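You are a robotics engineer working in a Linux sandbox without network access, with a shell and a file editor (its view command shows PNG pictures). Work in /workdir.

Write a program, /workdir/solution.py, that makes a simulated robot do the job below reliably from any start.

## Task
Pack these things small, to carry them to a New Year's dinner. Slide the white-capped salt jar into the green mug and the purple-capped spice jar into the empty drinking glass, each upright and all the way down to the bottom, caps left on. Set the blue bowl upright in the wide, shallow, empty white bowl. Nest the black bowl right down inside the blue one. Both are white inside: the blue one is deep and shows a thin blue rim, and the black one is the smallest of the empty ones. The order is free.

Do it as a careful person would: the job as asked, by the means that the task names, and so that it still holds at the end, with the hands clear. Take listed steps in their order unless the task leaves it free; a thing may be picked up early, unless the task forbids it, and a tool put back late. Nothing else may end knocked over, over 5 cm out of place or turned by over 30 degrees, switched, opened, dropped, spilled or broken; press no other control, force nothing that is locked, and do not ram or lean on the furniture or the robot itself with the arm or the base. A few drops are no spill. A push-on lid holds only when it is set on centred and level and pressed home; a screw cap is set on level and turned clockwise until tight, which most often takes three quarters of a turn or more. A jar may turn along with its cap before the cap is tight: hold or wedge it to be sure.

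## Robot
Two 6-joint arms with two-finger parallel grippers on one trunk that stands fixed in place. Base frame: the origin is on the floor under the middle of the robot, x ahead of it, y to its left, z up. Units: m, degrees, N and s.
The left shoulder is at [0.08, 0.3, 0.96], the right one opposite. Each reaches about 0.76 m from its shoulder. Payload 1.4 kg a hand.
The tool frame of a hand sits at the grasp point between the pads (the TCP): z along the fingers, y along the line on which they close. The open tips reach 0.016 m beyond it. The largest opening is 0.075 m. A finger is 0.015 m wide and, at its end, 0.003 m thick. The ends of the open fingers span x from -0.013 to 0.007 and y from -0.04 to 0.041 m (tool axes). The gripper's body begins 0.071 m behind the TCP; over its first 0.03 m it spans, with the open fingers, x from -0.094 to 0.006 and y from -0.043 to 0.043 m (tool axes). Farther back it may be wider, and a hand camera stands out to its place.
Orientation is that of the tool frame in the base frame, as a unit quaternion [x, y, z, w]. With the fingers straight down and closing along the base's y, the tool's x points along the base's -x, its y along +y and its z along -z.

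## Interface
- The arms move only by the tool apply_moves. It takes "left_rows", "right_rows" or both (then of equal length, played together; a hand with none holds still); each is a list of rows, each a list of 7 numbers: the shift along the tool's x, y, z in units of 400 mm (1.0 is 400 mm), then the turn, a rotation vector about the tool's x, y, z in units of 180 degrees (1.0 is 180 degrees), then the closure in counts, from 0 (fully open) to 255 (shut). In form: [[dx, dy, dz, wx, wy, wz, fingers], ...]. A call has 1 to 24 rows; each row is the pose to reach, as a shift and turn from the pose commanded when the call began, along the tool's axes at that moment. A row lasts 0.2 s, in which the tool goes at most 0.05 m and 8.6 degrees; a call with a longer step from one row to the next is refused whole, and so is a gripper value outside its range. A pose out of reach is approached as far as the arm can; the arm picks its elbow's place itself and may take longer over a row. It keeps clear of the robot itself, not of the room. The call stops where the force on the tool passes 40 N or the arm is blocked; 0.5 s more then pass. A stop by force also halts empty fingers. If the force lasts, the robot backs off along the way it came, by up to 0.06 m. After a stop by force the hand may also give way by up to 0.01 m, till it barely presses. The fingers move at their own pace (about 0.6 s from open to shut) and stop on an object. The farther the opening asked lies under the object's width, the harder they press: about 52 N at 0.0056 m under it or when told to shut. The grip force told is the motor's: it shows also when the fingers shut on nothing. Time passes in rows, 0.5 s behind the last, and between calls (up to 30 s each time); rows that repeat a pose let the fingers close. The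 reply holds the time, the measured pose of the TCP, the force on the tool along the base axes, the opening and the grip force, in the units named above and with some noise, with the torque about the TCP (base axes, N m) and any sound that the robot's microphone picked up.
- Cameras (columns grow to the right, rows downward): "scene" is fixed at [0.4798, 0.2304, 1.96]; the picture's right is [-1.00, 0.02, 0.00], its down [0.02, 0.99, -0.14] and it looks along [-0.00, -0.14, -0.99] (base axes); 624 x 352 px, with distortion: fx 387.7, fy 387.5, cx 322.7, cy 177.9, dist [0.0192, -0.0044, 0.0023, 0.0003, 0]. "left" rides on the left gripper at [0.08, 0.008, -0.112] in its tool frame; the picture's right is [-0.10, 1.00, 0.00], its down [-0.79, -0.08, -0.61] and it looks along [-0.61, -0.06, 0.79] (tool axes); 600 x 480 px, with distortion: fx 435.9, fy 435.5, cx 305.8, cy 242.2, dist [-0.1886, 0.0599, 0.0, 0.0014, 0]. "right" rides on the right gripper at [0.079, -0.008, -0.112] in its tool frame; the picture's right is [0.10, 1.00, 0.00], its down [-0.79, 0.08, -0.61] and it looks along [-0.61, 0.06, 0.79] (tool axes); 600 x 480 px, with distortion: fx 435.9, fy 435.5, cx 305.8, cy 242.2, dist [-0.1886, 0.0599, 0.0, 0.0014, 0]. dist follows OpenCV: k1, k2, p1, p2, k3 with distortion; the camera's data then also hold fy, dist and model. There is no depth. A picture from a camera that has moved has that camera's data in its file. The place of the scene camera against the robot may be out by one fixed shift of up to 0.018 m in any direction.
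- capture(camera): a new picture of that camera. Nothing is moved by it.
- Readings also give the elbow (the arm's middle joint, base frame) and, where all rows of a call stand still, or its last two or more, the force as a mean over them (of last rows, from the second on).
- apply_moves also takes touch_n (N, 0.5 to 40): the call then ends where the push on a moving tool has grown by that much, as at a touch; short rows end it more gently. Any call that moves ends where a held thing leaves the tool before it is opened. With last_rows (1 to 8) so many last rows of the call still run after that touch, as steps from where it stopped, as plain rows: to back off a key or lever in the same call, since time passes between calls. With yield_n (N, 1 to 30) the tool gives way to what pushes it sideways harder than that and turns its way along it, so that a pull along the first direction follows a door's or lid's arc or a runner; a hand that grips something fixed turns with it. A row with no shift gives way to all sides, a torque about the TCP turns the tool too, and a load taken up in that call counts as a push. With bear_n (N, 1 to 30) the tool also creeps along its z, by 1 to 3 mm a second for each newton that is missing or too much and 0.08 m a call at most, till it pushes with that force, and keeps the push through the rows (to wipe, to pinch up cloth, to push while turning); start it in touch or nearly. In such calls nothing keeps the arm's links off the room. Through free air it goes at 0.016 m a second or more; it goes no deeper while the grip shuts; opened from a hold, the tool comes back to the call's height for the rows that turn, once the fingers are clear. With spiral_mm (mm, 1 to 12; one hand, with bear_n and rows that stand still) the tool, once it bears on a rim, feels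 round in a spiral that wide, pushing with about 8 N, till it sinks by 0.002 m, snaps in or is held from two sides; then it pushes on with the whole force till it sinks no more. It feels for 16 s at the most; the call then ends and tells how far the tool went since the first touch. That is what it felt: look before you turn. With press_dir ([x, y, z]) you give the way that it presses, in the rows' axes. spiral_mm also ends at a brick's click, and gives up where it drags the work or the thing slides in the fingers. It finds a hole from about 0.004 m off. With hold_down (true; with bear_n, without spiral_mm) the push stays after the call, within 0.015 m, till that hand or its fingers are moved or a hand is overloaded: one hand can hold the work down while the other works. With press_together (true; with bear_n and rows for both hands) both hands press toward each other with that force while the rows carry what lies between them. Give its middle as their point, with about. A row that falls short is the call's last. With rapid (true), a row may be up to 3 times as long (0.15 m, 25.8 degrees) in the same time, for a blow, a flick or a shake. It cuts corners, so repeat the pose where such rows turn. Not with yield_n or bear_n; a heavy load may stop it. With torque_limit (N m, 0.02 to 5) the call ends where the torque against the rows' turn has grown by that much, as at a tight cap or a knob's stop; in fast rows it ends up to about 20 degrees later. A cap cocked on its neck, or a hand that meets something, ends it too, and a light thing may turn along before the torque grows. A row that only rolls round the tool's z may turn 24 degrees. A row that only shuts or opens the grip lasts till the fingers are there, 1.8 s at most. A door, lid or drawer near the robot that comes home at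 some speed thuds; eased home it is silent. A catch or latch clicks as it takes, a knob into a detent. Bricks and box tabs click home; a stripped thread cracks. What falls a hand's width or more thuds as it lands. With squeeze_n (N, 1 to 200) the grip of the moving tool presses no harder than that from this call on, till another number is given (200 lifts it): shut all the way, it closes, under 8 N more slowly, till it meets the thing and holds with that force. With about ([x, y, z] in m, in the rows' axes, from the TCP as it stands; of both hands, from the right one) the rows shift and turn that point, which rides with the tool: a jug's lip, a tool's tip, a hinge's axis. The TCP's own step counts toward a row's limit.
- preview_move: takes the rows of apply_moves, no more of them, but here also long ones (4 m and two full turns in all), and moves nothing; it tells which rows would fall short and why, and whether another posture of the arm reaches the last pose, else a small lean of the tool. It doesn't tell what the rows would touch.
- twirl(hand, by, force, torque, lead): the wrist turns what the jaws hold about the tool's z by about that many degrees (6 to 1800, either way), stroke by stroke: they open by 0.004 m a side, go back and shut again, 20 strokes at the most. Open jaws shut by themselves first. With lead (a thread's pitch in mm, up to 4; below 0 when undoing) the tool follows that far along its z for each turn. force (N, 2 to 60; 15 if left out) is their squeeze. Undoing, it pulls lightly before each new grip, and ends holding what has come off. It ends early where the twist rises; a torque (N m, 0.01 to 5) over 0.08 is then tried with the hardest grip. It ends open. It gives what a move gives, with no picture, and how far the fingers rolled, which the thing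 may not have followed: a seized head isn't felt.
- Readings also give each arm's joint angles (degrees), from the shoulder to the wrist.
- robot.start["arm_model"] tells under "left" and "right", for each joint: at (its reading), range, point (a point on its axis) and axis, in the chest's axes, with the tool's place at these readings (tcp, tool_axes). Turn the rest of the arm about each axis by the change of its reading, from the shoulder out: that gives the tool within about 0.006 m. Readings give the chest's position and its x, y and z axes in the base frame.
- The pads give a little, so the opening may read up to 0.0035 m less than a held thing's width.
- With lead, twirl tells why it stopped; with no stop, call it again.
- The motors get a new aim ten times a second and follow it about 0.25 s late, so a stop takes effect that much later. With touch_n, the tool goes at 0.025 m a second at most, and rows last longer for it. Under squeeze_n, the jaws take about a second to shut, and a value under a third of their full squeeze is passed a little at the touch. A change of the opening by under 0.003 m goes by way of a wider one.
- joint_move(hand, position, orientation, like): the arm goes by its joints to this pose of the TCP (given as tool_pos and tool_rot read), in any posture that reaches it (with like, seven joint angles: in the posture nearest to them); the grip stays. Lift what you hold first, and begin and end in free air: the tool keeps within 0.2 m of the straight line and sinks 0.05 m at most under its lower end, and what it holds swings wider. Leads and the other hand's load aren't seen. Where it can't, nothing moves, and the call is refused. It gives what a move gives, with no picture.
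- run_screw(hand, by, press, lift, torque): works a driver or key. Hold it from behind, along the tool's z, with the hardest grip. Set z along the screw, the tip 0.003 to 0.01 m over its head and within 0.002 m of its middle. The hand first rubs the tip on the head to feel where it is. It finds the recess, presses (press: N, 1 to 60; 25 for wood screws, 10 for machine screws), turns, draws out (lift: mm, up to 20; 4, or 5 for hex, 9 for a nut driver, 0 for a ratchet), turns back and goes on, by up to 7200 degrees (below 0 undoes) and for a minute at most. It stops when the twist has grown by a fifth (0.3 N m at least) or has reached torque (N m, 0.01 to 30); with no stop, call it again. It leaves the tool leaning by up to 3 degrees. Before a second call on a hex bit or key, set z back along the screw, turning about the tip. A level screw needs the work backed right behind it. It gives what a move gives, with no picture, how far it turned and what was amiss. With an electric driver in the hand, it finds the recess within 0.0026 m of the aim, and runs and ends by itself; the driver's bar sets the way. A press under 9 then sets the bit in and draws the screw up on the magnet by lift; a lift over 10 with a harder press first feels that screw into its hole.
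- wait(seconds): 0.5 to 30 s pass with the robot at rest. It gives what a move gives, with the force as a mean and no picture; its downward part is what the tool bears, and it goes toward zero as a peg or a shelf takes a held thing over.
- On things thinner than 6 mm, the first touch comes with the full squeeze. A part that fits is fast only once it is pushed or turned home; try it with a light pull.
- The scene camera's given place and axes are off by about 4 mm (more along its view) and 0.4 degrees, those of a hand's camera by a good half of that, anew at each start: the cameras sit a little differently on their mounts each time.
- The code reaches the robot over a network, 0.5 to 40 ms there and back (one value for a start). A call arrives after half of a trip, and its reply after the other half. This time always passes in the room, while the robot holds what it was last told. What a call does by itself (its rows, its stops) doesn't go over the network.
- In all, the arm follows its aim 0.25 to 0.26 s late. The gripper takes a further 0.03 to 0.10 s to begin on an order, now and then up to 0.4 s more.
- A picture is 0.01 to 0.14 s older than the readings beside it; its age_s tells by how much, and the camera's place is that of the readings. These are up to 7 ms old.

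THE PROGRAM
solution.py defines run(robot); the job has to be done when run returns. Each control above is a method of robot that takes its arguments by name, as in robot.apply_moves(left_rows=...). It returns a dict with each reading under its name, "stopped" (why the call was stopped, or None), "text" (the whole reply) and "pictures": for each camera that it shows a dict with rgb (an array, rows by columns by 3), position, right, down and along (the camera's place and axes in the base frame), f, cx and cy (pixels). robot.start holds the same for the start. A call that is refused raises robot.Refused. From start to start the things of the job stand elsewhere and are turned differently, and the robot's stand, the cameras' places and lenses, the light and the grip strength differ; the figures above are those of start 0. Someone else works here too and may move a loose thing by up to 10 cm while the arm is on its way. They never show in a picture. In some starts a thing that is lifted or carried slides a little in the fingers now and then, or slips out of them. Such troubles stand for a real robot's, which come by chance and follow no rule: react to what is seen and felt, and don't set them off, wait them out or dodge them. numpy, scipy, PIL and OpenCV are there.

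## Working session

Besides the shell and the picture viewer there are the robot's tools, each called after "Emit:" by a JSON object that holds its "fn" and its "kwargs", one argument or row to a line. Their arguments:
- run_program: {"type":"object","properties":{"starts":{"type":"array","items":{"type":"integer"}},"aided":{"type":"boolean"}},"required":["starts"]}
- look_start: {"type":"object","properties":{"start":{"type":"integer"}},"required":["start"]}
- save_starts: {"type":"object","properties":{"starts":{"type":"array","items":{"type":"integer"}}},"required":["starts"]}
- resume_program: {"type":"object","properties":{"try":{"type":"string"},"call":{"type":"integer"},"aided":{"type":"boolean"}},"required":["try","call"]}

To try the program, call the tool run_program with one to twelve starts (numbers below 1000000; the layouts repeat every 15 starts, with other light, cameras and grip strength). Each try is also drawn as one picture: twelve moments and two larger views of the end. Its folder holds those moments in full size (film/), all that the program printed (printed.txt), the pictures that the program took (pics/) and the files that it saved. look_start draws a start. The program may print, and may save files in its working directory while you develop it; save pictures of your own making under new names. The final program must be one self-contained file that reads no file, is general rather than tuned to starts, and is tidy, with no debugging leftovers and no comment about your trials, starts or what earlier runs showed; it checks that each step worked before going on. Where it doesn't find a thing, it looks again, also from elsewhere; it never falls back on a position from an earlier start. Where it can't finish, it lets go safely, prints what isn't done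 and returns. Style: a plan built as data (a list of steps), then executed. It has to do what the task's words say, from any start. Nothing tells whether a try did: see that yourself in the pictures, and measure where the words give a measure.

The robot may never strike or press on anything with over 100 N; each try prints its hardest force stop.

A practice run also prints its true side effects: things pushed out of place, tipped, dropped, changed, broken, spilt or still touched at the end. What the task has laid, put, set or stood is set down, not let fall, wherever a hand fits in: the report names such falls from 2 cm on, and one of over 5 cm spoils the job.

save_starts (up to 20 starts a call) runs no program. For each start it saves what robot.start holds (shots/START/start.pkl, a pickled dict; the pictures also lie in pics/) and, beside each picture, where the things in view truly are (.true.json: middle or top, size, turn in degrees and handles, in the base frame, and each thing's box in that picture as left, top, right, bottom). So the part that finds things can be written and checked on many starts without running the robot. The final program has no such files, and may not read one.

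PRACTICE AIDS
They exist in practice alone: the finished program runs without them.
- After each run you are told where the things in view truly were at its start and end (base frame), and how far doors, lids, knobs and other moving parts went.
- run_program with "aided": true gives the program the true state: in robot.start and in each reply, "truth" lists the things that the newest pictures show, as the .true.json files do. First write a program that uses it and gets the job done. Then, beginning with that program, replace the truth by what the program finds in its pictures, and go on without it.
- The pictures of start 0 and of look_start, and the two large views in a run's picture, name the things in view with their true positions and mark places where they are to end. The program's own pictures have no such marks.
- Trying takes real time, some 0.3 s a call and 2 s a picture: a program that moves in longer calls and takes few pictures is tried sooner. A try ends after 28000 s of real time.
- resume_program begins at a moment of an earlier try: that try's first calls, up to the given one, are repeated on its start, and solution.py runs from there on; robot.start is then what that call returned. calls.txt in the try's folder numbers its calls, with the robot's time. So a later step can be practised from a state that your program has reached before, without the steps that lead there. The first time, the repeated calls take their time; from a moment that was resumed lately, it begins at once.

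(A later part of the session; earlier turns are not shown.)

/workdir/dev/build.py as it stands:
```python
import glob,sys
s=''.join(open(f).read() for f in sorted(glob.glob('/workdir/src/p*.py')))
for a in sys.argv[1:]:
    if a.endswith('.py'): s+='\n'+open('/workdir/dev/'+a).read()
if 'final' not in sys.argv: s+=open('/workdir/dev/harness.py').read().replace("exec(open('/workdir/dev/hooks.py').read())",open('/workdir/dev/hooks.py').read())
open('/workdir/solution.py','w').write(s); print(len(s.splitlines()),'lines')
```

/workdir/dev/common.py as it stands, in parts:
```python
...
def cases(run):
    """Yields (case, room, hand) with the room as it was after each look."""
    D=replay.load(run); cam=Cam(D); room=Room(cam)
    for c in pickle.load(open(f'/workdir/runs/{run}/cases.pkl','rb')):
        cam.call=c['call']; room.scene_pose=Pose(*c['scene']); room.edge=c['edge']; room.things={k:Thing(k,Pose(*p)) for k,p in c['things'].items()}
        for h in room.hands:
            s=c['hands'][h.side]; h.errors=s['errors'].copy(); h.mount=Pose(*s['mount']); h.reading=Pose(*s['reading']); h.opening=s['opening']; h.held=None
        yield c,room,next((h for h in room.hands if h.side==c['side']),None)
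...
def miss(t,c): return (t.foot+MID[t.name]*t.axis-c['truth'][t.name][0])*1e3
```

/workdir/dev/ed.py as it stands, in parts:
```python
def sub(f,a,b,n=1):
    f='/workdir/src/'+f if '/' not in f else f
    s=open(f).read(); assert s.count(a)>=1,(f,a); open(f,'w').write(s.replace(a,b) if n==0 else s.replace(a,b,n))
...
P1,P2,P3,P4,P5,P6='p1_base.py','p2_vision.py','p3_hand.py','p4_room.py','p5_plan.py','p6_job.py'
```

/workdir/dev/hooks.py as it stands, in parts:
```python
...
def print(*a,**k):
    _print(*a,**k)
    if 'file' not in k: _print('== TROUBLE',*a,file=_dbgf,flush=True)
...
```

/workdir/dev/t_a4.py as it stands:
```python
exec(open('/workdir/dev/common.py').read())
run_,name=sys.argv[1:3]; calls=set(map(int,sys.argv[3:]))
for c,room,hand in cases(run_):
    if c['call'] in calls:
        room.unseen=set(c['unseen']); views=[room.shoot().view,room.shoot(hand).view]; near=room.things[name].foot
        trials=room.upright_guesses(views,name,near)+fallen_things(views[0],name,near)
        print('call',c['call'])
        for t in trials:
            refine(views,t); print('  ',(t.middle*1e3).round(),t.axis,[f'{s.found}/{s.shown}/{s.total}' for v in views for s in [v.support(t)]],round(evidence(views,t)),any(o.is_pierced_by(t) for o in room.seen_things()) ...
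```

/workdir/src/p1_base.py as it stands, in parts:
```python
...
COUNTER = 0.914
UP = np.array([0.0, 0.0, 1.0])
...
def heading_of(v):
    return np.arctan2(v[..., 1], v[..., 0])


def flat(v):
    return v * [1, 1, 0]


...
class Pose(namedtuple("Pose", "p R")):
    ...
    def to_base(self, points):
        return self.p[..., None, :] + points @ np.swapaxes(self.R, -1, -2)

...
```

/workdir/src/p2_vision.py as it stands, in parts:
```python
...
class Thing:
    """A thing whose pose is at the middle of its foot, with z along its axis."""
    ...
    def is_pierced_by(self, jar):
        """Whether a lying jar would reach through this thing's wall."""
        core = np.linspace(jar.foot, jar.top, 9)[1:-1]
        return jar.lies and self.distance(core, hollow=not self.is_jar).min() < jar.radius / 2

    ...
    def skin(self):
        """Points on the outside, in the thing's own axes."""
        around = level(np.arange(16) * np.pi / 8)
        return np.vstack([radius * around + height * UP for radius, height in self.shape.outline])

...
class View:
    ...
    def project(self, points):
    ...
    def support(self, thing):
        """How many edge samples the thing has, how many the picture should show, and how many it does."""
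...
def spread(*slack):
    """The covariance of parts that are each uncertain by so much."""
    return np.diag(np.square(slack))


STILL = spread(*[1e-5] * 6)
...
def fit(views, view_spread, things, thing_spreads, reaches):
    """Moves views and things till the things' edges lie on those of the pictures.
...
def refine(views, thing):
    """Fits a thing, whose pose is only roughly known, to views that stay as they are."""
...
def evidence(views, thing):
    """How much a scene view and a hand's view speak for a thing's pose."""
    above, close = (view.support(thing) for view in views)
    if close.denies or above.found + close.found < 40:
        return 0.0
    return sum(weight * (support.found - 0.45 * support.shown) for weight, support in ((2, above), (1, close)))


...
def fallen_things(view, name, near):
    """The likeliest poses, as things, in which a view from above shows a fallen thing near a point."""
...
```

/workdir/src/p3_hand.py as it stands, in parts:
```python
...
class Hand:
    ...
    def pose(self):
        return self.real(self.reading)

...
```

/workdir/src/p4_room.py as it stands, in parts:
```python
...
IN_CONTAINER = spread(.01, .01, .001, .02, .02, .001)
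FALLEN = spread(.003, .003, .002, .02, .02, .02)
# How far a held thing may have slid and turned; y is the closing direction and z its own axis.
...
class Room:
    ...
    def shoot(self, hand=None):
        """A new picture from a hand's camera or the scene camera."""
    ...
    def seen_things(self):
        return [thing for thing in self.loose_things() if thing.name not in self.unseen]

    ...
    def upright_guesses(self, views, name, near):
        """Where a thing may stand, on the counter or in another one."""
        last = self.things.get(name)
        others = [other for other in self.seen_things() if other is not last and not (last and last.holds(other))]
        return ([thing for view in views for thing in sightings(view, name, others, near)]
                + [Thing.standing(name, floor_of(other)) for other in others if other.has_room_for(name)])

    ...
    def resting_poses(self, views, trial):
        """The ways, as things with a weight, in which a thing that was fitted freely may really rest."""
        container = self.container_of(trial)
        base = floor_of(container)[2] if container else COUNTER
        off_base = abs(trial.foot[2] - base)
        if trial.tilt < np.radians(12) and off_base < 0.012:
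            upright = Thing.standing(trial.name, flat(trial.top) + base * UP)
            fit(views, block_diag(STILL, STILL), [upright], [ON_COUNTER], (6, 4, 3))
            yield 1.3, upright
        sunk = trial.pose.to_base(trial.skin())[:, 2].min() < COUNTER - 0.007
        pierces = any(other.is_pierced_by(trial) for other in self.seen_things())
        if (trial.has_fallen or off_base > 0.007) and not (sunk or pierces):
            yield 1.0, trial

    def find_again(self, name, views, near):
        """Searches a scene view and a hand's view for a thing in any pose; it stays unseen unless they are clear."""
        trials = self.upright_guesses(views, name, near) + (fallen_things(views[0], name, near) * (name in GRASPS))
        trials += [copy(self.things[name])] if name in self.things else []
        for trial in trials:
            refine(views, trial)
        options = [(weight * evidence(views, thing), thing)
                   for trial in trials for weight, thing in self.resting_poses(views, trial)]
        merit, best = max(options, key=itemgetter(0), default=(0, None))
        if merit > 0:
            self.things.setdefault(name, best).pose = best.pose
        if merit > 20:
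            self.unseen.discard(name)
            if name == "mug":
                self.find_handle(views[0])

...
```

```bash
cd /workdir && python3 -c "
import cv2,numpy as np
ims=[cv2.imread(f'runs/020_start46/look{c:03d}{k}.jpg') for c in (84,92) for k in ('sf','hf')]
cv2.imwrite('view/a.png',np.vstack([np.hstack(ims[:2]),np.hstack(ims[2:])]))
" && python3 dev/t_a4.py 020_start46 spice 84 92 100 107
```

```text
call 84
   [594. 389. 956.] [0.01 0.   1.  ] ['26/26/26', '18/98/98'] 0 False
   [512. 164. 968.] [0. 0. 1.] ['4/28/28', '0/0/119'] 0 False
   [489. -81. 977.] [-0.02  0.01  1.  ] ['3/48/48', '0/0/52'] 0 False
   [508. 461. 971.] [ 0.01 -0.    1.  ] ['0/26/26', '8/131/131'] 0 False
   [734.  33. 969.] [0.01 0.02 1.  ] ['7/27/27', '0/0/28'] 0 False
   [686. 492. 965.] [0.01 0.03 1.  ] ['5/40/40', '10/42/73'] 0 False
   [594. 389. 956.] [0.01 0.   1.  ] ['26/26/26', '17/98/98'] 0 False
   [592. 395. 926.] [ 0.34  0.94 -0.05] ['41/84/84', '22/64/64'] 0 False
   [599. 425. 934.] [-0.73  0.69 -0.  ] ['25/84/84', '7/60/60'] 0 False
   [630. 468. 935.] [-0.45 -0.89 -0.04] ['34/108/108', '0/1/1'] 0 True
   [588. 385. 947.] [0.44 0.83 0.34] ['39/93/93', '11/111/111'] 0 False
call 92
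   [590. 394. 952.] [ 0.04 -0.03  1.  ] ['27/27/27', '15/91/91'] 0 False
   [521. 159. 972.] [ 0.02 -0.    1.  ] ['2/27/27', '3/81/137'] 0 False
   [497. -81. 977.] [-0.    0.01  1.  ] ['0/38/38', '0/0/53'] 0 False
   [505. 464. 969.] [-0.  0.  1.] ['0/26/26', '1/29/29'] 0 False
   [732.  33. 969.] [0.01 0.03 1.  ] ['7/27/27', '0/0/3'] 0 False
   [668. 495. 966.] [-0.   -0.01  1.  ] ['0/25/25', '9/54/54'] 0 False
   [591. 394. 952.] [ 0.05 -0.04  1.  ] ['26/26/26', '15/93/93'] 0 False
   [589. 382. 949.] [0.44 0.83 0.34] ['43/93/93', '2/6/6'] 2 False
   [576. 416. 937.] [-0.77  0.63 -0.  ] ['21/86/86', '8/79/79'] 0 True
   [593. 421. 936.] [-0.43  0.9  -0.  ] ['18/74/74', '11/70/70'] 0 False
   [630. 468. 934.] [-0.44 -0.9  -0.  ] ['39/108/108', '7/29/29'] -25 True
call 100
   [508. 163. 969.] [-0.  0.  1.] ['10/28/28', '0/0/117'] 0 False
   [497. -81. 977.] [-0.  0.  1.] ['0/39/39', '0/3/98'] 0 False
   [503. 462. 968.] [-0.  0.  1.] ['0/0/26', '7/108/108'] 0 False
   [735.  33. 969.] [0.01 0.02 1.  ] ['7/27/27', '0/0/33'] 0 False
   [678. 493. 974.] [ 0.02 -0.    1.  ] ['3/38/38', '15/83/83'] 0 False
   [592. 391. 955.] [0. 0. 1.] ['14/14/26', '7/105/105'] 0 False
   [592. 390. 933.] [ 0.45  0.89 -0.03] ['24/43/83', '44/78/78'] 18 False
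   [626. 454. 933.] [-0.48 -0.88  0.01] ['24/82/108', '29/73/73'] -30 True
   [760. 393. 934.] [-1.    0.1  -0.01] ['28/114/114', '14/83/88'] 0 False
   [580. 418. 924.] [-1.   -0.03  0.04] ['16/25/108', '26/135/135'] 0 False
call 107
   [594. 387. 958.] [ 0. -0.  1.] ['22/26/26', '0/84/84'] 0 False
   [514. 167. 954.] [ 0.01 -0.    1.  ] ['1/28/28', '13/88/88'] 0 False
   [495. -80. 977.] [-0.01  0.01  1.  ] ['0/39/39', '0/0/52'] 0 False
   [504. 463. 969.] [ 0. -0.  1.] ['0/25/26', '0/76/127'] 0 False
   [728.  31. 967.] [-0.01  0.02  1.  ] ['8/28/28', '0/6/28'] 0 False
   [661. 498. 970.] [-0.02 -0.    1.  ] ['0/32/32', '27/97/97'] 0 False
   [594. 387. 958.] [-0. -0.  1.] ['22/26/26', '0/84/84'] 0 False
   [586. 385. 949.] [0.62 0.71 0.34] ['40/93/93', '2/92/92'] 0 False
   [593. 390. 933.] [ 0.45  0.89 -0.02] ['30/84/84', '19/50/50'] -19 False
   [589. 382. 949.] [0.25 0.9  0.35] ['39/93/93', '0/114/114'] 0 False
   [573. 405. 931.] [-0.84  0.55 -0.01] ['28/87/87', '5/49/51'] 0 True
```

View /workdir/view/a.png

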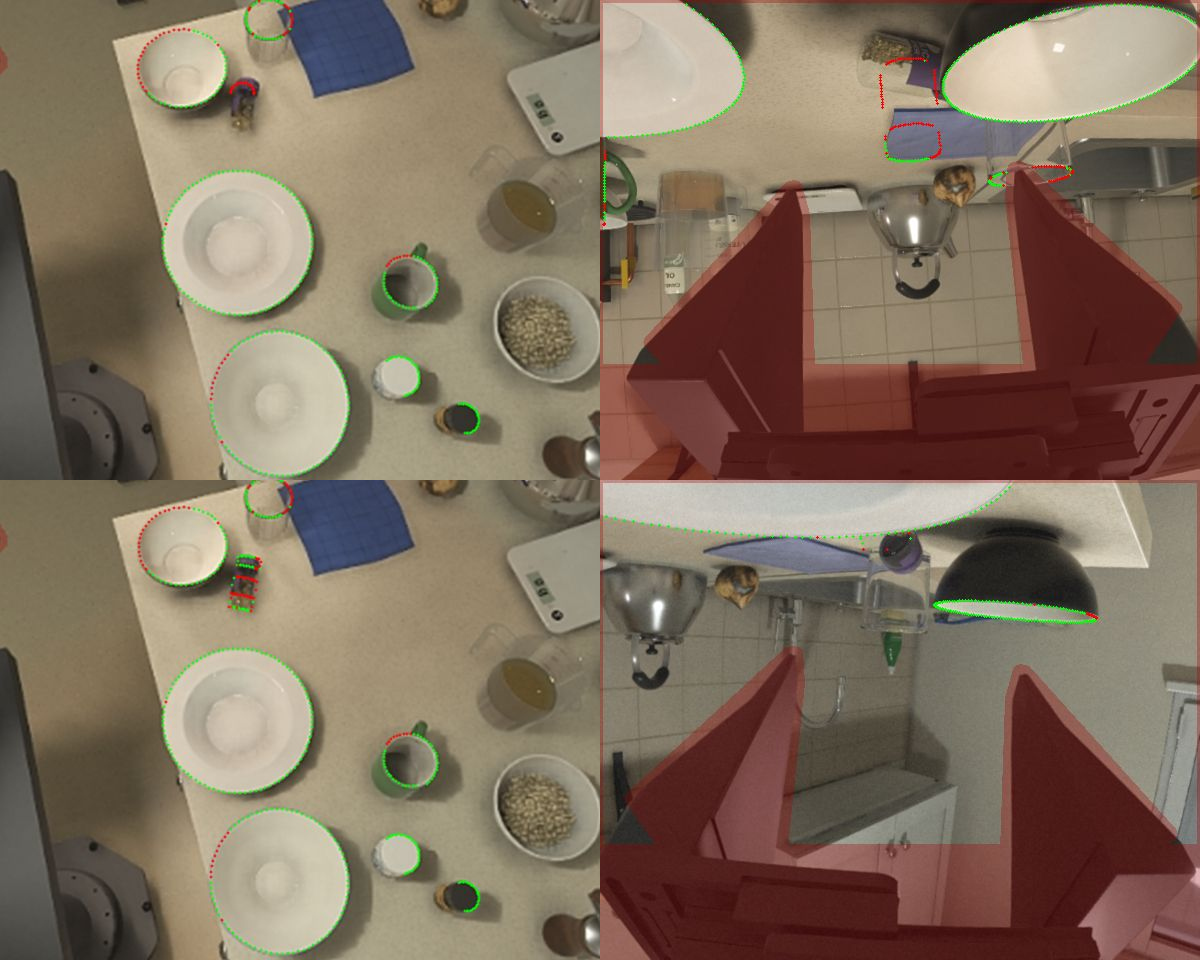

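```bash
cd /workdir && cat dev/ed.py && cat dev/t_again3.py && python3 - <<'E'
import cv2,numpy as np,sys
sys.path.insert(0,'dev')
exec(open('/workdir/dev/common.py').read())
ims=[]
for run_,calls in (('020_start46',(84,100,107)),('020_start45',None),('020_start52',None)):
    n=0
    for c,room,hand in cases(run_):
        if not hand or c['truth']['spice'][1]<60: continue
        if calls and c['call'] not in calls: continue
        if n>=3: break
        v=[room.shoot().view,room.shoot(hand).view]
        p=c['truth']['spice'][0]+[0,-.005,0]
        row=[]
        for view,sz in zip(v,(50,170)):
            px=view.project(p)
            im=cv2.getRectSubPix(view.rgb,(sz,sz),tuple(map(float,px.clip(0,600))))
            row.append(cv2.resize(im,(200,200),interpolation=cv2.INTER_CUBIC)[...,::-1])
        ims.append(np.hstack(row)); n+=1; print(run_,c['call'])
while len(ims)%3: ims.append(0*ims[0])
cv2.imwrite('view/a.png',np.vstack([np.hstack(ims[i:i+3]) for i in range(0,len(ims),3)]))
E
```

```text
def sub(f,a,b,n=1):
    f='/workdir/src/'+f if '/' not in f else f
    s=open(f).read(); assert s.count(a)>=1,(f,a); open(f,'w').write(s.replace(a,b) if n==0 else s.replace(a,b,n))
def between(f,a,b,new):
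    f='/workdir/src/'+f if '/' not in f else f
    s=open(f).read(); i=s.index(a); j=s.index(b,i) if b else len(s); open(f,'w').write(s[:i]+new+s[j:])
P1,P2,P3,P4,P5,P6='p1_base.py','p2_vision.py','p3_hand.py','p4_room.py','p5_plan.py','p6_job.py'
exec(open('/workdir/dev/common.py').read())
import re
for run in sys.argv[1:]:
    L=open(f'/workdir/runs/{run}/debug.txt').read().split('\n'); want={}; cur=None; n=0
    CS=[(c['call'],c['side']) for c in pickle.load(open(f'/workdir/runs/{run}/cases.pkl','rb'))]; k=-1; ex=False
    for l in L:
        if l.startswith('MOVE'): cur=l.split()[1]
        if l.startswith('== examine'): ex=True
        if l.startswith('LOOK'):
            k+=1
            if ex and CS[k][1]: want[k]=cur
            ex=False
    hv=None
    for k,(c,room,hand) in enumerate(cases(run)):
        if k in want: hv=room.shoot(hand).view; room.unseen={want[k]}; shots=[room.shoot(),room.shoot(hand)]; room.adjust(shots,STILL,LATER_ERRORS,room.seen_things(),[SETTLED]*len(room.seen_things()),(10,6,4,3)); hv=shots[1].view; name=want[k]; continue
        if hv is not None:
            W=[room.shoot().view,hv]; t=room.things[name]; hv=None
            T=room.upright_guesses(W,name,t.foot)+fallen_things(W[0],name,t.foot)+[copy(t)]
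            for x in T: refine(W,x)
            T.sort(key=lambda x:-evidence(W,x)); e=lambda x:np.linalg.norm(miss(x,c))
            good=[x for x in T if e(x)<8 and abs(np.degrees(x.tilt)-c['truth'][name][1])<8][:1]; bad=[x for x in T if not(e(x)<8 and abs(np.degrees(x.tilt)-c['truth'][name][1])<8)][:1]
            room.find_again(name,W,t.foot)
            print(run,f'{name:5s}',' ; '.join(f"{tag} {e(x):.0f}/{np.degrees(x.tilt):.0f} ev{evidence(W,x):.0f} {' '.join(f'{s.found}/{s.shown}' for s in [v.support(x) for v in W])}" for tag,X in(('good',good),('bad',bad)) for x in X),'=>',room.unseen or miss(t,c).round(),np.degrees(t.tilt).round(),c['truth'][name][1],getattr(room.container_of(t),'name',''),flush=True); room.unseen=set()
020_start46 84
020_start46 100
020_start46 107
020_start45 86
020_start45 93
020_start45 100
020_start52 84
020_start52 90
020_start52 94
```

View /workdir/view/a.png

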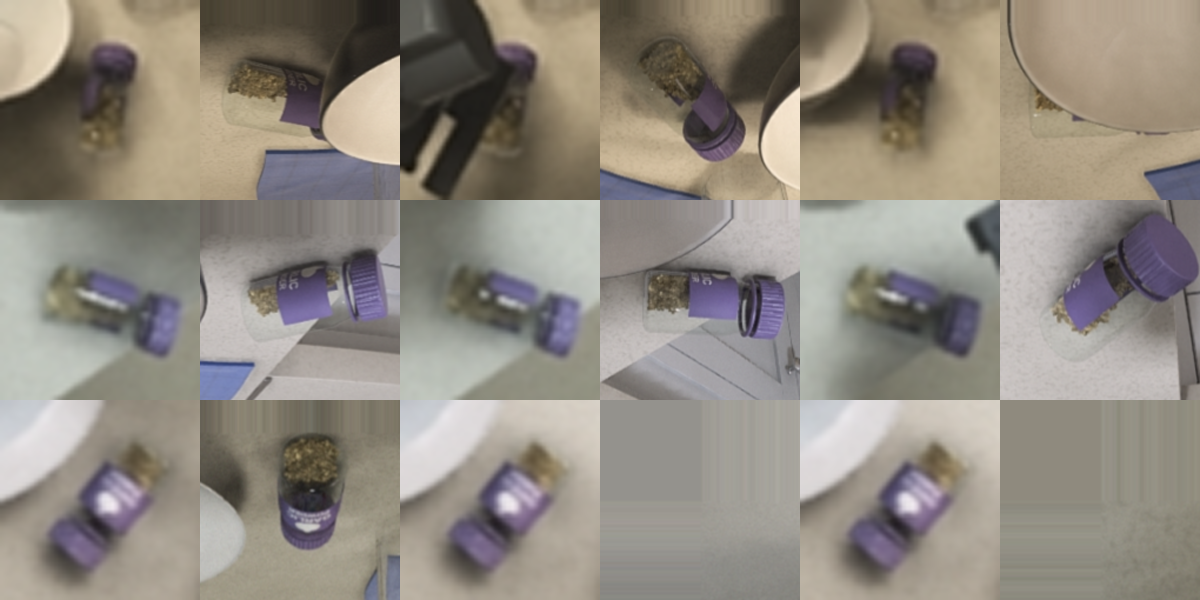

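```bash
cd /workdir && python3 - <<'E'
exec(open('dev/ed.py').read())
sub(P4,'''        sunk = trial.pose''','''        if trial.lies and trial.tilt > np.radians(60) and not container:
            trial = Thing.lying(trial.name, flat(trial.middle) + base * UP, heading_of(trial.axis))
            fit(views, block_diag(STILL, STILL), [trial], [ON_ITS_SIDE], (6, 4, 3))
        sunk = trial.pose''') if False else None
sub(P4,'''            yield 1.3, upright
        sunk = trial.pose.to_base(trial.skin())[:, 2].min() < COUNTER - 0.007
        pierces = any(other.is_pierced_by(trial) for other in self.seen_things())
        if (trial.has_fallen or off_base > 0.007) and not (sunk or pierces):
            yield 1.0, trial
''','''            yield 1.3, upright
        if trial.lies:
            lying = Thing.lying(trial.name, flat(trial.middle) + COUNTER * UP, heading_of(trial.axis))
            fit(views, block_diag(STILL, STILL), [lying], [ON_ITS_SIDE], (8, 6, 4, 3))
            yield 1.3, lying
        sunk = trial.pose.to_base(trial.skin())[:, 2].min() < COUNTER - 0.007
        if (trial.has_fallen or off_base > 0.007) and not sunk:
            yield 1.0, trial
''')
sub(P4,'''        options = [(weight * evidence(views, thing), thing)
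                   for trial in trials for weight, thing in self.resting_poses(views, trial)]
''','''        options = [(weight * evidence(views, thing), thing)
                   for trial in trials for weight, thing in self.resting_poses(views, trial)
                   if not any(other.is_pierced_by(thing) for other in self.seen_things())]
''')
sub(P4,'''FALLEN = spread(''','''ON_ITS_SIDE = spread(.01, .01, .0005, .002, .002, .2)
FALLEN = spread(''')
sub(P2,'''    return sum(weight * (support.found - 0.45 * support.shown) for''','''    usual = 0.38 if thing.lies else 0.45
    return sum(weight * (support.found - usual * support.shown) for''')
E
cat > dev/t_a5.py <<'E'
exec(open('/workdir/dev/common.py').read())
# find_again on stored looks, with a scene view in which the hands were parked
run_,name=sys.argv[1:3]; calls=set(map(int,sys.argv[3:])); above=None
for c,room,hand in cases(run_):
    if not hand: above=room.shoot().view; above.solids=[t for t in above.solids if t.name not in(name,)]
    if c['call'] in calls:
        room.unseen=set(c['unseen'])|{name}; views=[above or room.shoot().view,room.shoot(hand).view]; near=room.things[name].foot
        trials=room.upright_guesses(views,name,near)+fallen_things(views[0],name,near)+[copy(room.things[name])]
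        for t in trials: refine(views,t)
        O=[(w*evidence(views,x),w,x) for t in trials for w,x in room.resting_poses(views,t) if not any(o.is_pierced_by(x) for o in room.seen_things())]
        O.sort(key=lambda o:-o[0]); print('call',c['call'],'true tilt',c['truth'][name][1])
        for m,w,t in O[:4]: print('  ',round(m),w,miss(t,c).round(),t.axis,[f'{s.found}/{s.shown}/{s.total}' for v in views for s in [v.support(t)]])
E
python3 dev/t_a5.py 020_start46 spice 84 92 100 107 114; python3 dev/t_a5.py 020_start45 spice 86 93;  python3 dev/t_a5.py 020_start52 spice 84; python3 dev/t_a5.py 020_start47 spice $(grep -B3 EXAMINED runs/020_start47/debug.txt | grep -c zzz) ; ls runs/020_start47/*hf.jpg | head -30
```

```text
call 84 true tilt 90
   0 1.3 [ 7. -9. 22.] [ 0. -0.  1.] ['26/26/26', '14/97/97']
   0 1.3 [ -74. -233.   33.] [0. 0. 1.] ['2/28/28', '0/0/120']
   0 1.3 [ -99. -475.   41.] [-0.  0.  1.] ['3/41/41', '0/0/52']
   0 1.3 [-74.  63.  34.] [0. 0. 1.] ['0/26/26', '8/130/130']
call 92 true tilt 90
   13 1.0 [  2. -16.  14.] [0.42 0.84 0.34] ['42/93/93', '2/7/7']
   0 1.3 [ 7. -9. 23.] [ 0. -0.  1.] ['26/26/26', '3/65/65']
   0 1.3 [ -82. -235.   33.] [-0. -0.  1.] ['5/28/28', '2/76/144']
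   0 1.3 [ -99. -475.   41.] [-0.  0.  1.] ['3/41/41', '0/0/52']
call 100 true tilt 90
   33 1.3 [  5. -10.  -0.] [ 0.43  0.9  -0.  ] ['43/88/88', '38/83/83']
   5 1.3 [-4. -5.  0.] [0.69 0.73 0.  ] ['39/88/88', '15/58/58']
   0 1.3 [ 7. -9. 23.] [ 0. -0.  1.] ['26/26/26', '1/106/106']
   0 1.3 [ -74. -234.   33.] [0. 0. 1.] ['2/28/28', '0/0/118']
call 107 true tilt 90
   38 1.3 [  4. -11.   0.] [0.43 0.9  0.  ] ['46/87/87', '25/57/57']
   33 1.3 [  4. -11.   0.] [0.43 0.9  0.  ] ['44/87/87', '25/57/57']
   11 1.3 [-7. -0. -0.] [0.76 0.65 0.  ] ['35/88/88', '15/26/26']
   7 1.0 [-6. -2.  0.] [0.72 0.69 0.  ] ['37/88/88', '11/29/29']
call 114 true tilt 90
   23 1.3 [ 3. -9.  0.] [0.44 0.9  0.  ] ['41/85/85', '0/0/10']
   23 1.3 [ 4. -9.  0.] [0.41 0.91 0.  ] ['41/85/85', '0/0/20']
   11 1.0 [  2. -15.  14.] [0.44 0.83 0.34] ['41/93/93', '0/0/88']
   9 1.0 [  2. -16.  14.] [0.43 0.83 0.35] ['40/93/93', '0/0/89']
call 86 true tilt 90
   58 1.3 [-0.  4.  0.] [-0.64  0.77  0.  ] ['51/93/93', '78/171/171']
   29 1.0 [ 0.  5. -3.] [-0.61  0.79  0.05] ['43/93/93', '78/169/169']
   26 1.3 [-4. -0.  0.] [-0.55  0.83  0.  ] ['48/93/93', '48/141/141']
   0 1.3 [-25.  20.  23.] [ 0. -0.  1.] ['10/29/29', '9/109/109']
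call 93 true tilt 90
   55 1.3 [-1.  4.  0.] [-0.64  0.76  0.  ] ['53/93/93', '55/126/126']
   45 1.0 [-1.  3.  2.] [-0.64  0.77 -0.01] ['54/93/93', '57/131/131']
   40 1.3 [-1.  4.  0.] [-0.64  0.77  0.  ] ['47/93/93', '57/130/130']
   18 1.0 [-50.  61.   2.] [ 0.64 -0.77 -0.02] ['54/118/118', '59/155/155']
call 84 true tilt 90
   85 1.3 [-4.  3. -0.] [ 1.   -0.06 -0.  ] ['68/93/93', '0/0/0']
   85 1.3 [-4.  3. -0.] [ 1.   -0.06 -0.  ] ['68/93/93', '0/0/0']
   61 1.0 [-4.  3. -1.] [ 1.   -0.05  0.  ] ['66/93/93', '0/0/0']
   48 1.0 [0. 2. 8.] [ 0.95 -0.03  0.32] ['69/118/118', '30/81/81']
runs/020_start47/look085hf.jpg
runs/020_start47/look092hf.jpg
runs/020_start47/look099hf.jpg
runs/020_start47/look106hf.jpg
runs/020_start47/look113hf.jpg
runs/020_start47/look120hf.jpg
runs/020_start47/look127hf.jpg
runs/020_start47/look174hf.jpg
runs/020_start47/look225hf.jpg
runs/020_start47/look259hf.jpg
runs/020_start47/look301hf.jpg
runs/020_start47/look350hf.jpg
runs/020_start47/look358hf.jpg
runs/020_start47/look365hf.jpg
runs/020_start47/look372hf.jpg
runs/020_start47/look379hf.jpg
runs/020_start47/look386hf.jpg
runs/020_start47/look393hf.jpg
runs/020_start47/look400hf.jpg
runs/020_start47/look408hf.jpg
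runs/020_start47/look415hf.jpg
runs/020_start47/look422hf.jpg
runs/020_start47/look429hf.jpg
runs/020_start47/look436hf.jpg
runs/020_start47/look443hf.jpg
runs/020_start47/look450hf.jpg
runs/020_start47/look458hf.jpg
runs/020_start47/look465hf.jpg
runs/020_start47/look472hf.jpg
runs/020_start47/look479hf.jpg
```

```bash
cd /workdir && python3 dev/t_a5.py 020_start47 spice 85 92 99 106 113 120 127 350 358 365 372 379 386 2>&1 | awk '/^call/{c=0} {if(c<2)print; c++}'; ls runs | grep -E "^01[28]"; python3 dev/t_again3.py 012_start15 012_start16 012_start17 012_start18 012_start19 012_start21 2>&1 | cut -c1-200
```

```text
call 85 true tilt 25
   0 1.3 [-7404. 47018. 60929.] [0. 0. 1.] ['0/31/31', '0/0/78']
call 92 true tilt 25
   0 1.3 [-7404. 47018. 60929.] [0. 0. 1.] ['0/31/31', '0/0/83']
call 99 true tilt 25
   0 1.3 [-7404. 47018. 60929.] [0. 0. 1.] ['0/31/31', '0/0/71']
call 106 true tilt 25
   0 1.3 [-7400. 47019. 60929.] [0. 0. 1.] ['0/31/31', '0/74/145']
call 113 true tilt 25
   0 1.3 [-7405. 47021. 60929.] [0. 0. 1.] ['0/31/31', '0/111/111']
call 120 true tilt 25
   0 1.3 [-7404. 47018. 60929.] [0. 0. 1.] ['0/31/31', '0/0/77']
call 127 true tilt 25
   0 1.3 [-7404. 47018. 60929.] [0. 0. 1.] ['0/31/31', '0/5/110']
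call 350 true tilt 25
   0 1.0 [-7404. 47017. 60928.] [0. 0. 1.] ['0/31/31', '0/0/175']
call 358 true tilt 25
   0 1.0 [-7404. 47018. 60928.] [0. 0. 1.] ['0/31/31', '0/0/46']
call 365 true tilt 25
   0 1.0 [-7404. 47018. 60928.] [0. 0. 1.] ['0/31/31', '0/0/48']
call 372 true tilt 25
   0 1.0 [-7404. 47018. 60928.] [0. 0. 1.] ['0/31/31', '0/0/45']
call 379 true tilt 25
   0 1.0 [-7405. 47020. 60928.] [0. 0. 1.] ['0/31/31', '0/78/145']
call 386 true tilt 25
   0 1.0 [-7404. 47018. 60929.] [0. 0. 1.] ['0/31/31', '0/76/76']
012_start15
012_start16
012_start17
012_start18
012_start19
012_start21
018_start16
018_start17
018_start44
```

```bash
cd /workdir && grep -l "== examine" runs/*/debug.txt | cut -d/ -f2 | tr '\n' ' '; echo; cat dev/t_again.py | head -30
```

```text
010_start1 010_start2 010_start4 011_start15 011_start18 011_start20 011_start21 011_start22 011_start23 011_start24 011_start25 
exec(open('/workdir/dev/t_lost.py').read().split("if __name__")[0])
room=Room(Stub(shot(0)))
for c in C:
    if c['truth'][0][2]<0: continue
    o=f"{c['run'][-2:]} {c['name']:5s} {c['truth'][1]:2d}"; t0=time.time()
    for k in (1,2):
        V=load(c); t=Thing.standing(c['name'],flat(c['near'])+COUNTER*UP)
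        room.things={k:Thing(k,Pose(*p)) for k,p in c['things'].items()}; room.things[t.name]=t; room.unseen={t.name}
        W=[V[0],V[k]]; room.find_again(t.name,W,t.foot)
        o+=' | '+('UNSEEN' if room.unseen else f"{err(t,c):6s} {' '.join(f'{s.found}/{s.shown}' for s in [v.support(t) for v in W])} in {getattr(room.container_of(t),'name','')}")
    print(o,f'{(time.time()-t0)/2:.1f}s',flush=True)
```

```bash
cd /workdir && python3 dev/t_again.py 2>&1 | cut -c1-200; python3 dev/t_again3.py 011_start15 011_start18 011_start20 011_start21 2>&1 | cut -c1-200
```

```text
15 spice  0 | 1/0    47/48 58/102 in glass | 1/0    44/48 80/111 in glass 4.0s
15 black  6 | 1/0    47/81 206/206 in  | 3/0    21/81 209/209 in  5.2s
15 blue  54 | 2/1    125/137 84/103 in  | 2/1    121/137 85/102 in  5.1s
16 spice 90 | 2/1    71/113 45/88 in  | 2/1    76/118 73/112 in  4.2s
16 salt  90 | 3/2    60/94 0/0 in  | 3/3    66/99 0/0 in  3.9s
16 black  0 | 2/0    48/72 203/206 in white | 3/0    48/72 206/208 in white 3.9s
16 blue   7 | 1/0    56/79 201/204 in  | 3/0    54/79 205/205 in  4.2s
17 spice 90 | 5/2    81/118 19/46 in  | 5/8    56/88 34/58 in  3.7s
17 black  1 | 3/1    50/74 206/206 in  | 2/1    50/74 208/208 in  4.0s
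17 blue  50 | 1/0    86/109 91/117 in  | 1/0    84/108 107/144 in  4.1s
18 spice 90 | 1/1    76/93 4/9 in  | 1/1    72/93 35/56 in  3.7s
18 salt   0 | 2/0    29/29 101/103 in  | 2/0    29/29 89/105 in  4.2s
18 blue  39 | 5/1    61/110 53/57 in  | 3/0    71/110 43/49 in  3.3s
19 spice  0 | 2/0    29/29 106/107 in glass | 3/0    29/29 72/110 in glass 3.6s
19 salt  90 | 4/1    76/99 10/29 in  | 4/0    76/99 0/0 in  3.7s
19 blue   0 | 3/0    74/108 154/199 in  | 4/0    85/108 202/205 in  4.3s
21 spice  0 | 1/0    29/29 106/106 in  | 2/0    29/29 108/109 in  3.7s
21 salt  90 | 3/0    70/95 0/0 in  | 3/2    69/94 0/0 in  3.2s
21 black  1 | 1/1    62/85 205/206 in  | 1/1    62/85 208/208 in  3.8s
21 blue   1 | 3/1    81/112 200/204 in  | 3/1    82/111 197/205 in  4.6s
011_start15 spice good 3/3 ev78 44/48 82/109 ; bad 300/0 ev0 0/29 0/0 => [-2.  1.  0.] 0.0 0 glass
011_start15 blue  good 3/0 ev156 82/125 196/203 ; bad 30/34 ev63 98/137 11/47 => [-2. -0.  2.] 0.0 0 white
011_start15 salt  good 2/1 ev77 27/27 95/105 ; bad 318/2 ev0 16/30 16/29 => [ 1. -0.  1.] 0.0 0 
011_start15 salt  good 1/1 ev60 30/30 49/49 ; bad 222/1 ev2 15/30 28/64 => [-1.  1.  0.] 0.0 0 mug
011_start18 blue  good 4/0 ev142 62/98 198/204 ; bad 32/45 ev0 48/89 12/140 => [-0.  4.  2.] 0.0 0 white
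011_start18 black good 8/0 ev181 68/77 207/207 ; bad 13/8 ev65 75/75 76/208 => [-3.  5.  4.] 0.0 1 blue
011_start18 salt  good 5/1 ev107 48/48 101/104 ; bad 431/2 ev0 9/27 0/0 => [4. 2. 2.] 0.0 0 
011_start18 salt  good 3/1 ev53 27/27 42/42 ; bad 46/69 ev30 49/89 10/26 => [-0.  3.  1.] 0.0 0 mug
011_start20 spice good 7/1 ev69 28/28 87/109 ; bad 305/0 ev0 0/27 0/0 => [-2. -6. -0.] 0.0 0 glass
011_start20 blue  good 7/0 ev137 84/152 198/204 ; bad 30/38 ev36 92/155 17/56 => [-4. -5.  1.] 0.0 0 white
011_start20 black good 7/1 ev246 120/120 207/207 ; bad 439/1 ev87 38/64 140/158 => [-4. -5.  2.] 0.0 1 blue
011_start21 spice good 2/1 ev74 30/30 92/114 ; bad 253/0 ev0 0/36 0/0 => [ 2.  2. -0.] 0.0 0 glass
011_start21 blue  good 2/1 ev145 65/90 188/204 ; bad 65/56 ev0 59/126 22/145 => [1. 0. 1.] 0.0 0 white
011_start21 black good 3/1 ev191 70/70 207/207 ; bad 24/30 ev57 85/95 27/121 => [-2.  1.  3.] 0.0 2 blue
011_start21 salt  good 3/1 ev59 28/28 51/51 ; bad 48/69 ev21 50/102 0/4 => [2. 1. 1.] 0.0 0 mug
```

```bash
cd /workdir && python3 dev/build.py
```

```text
2074 lines
```

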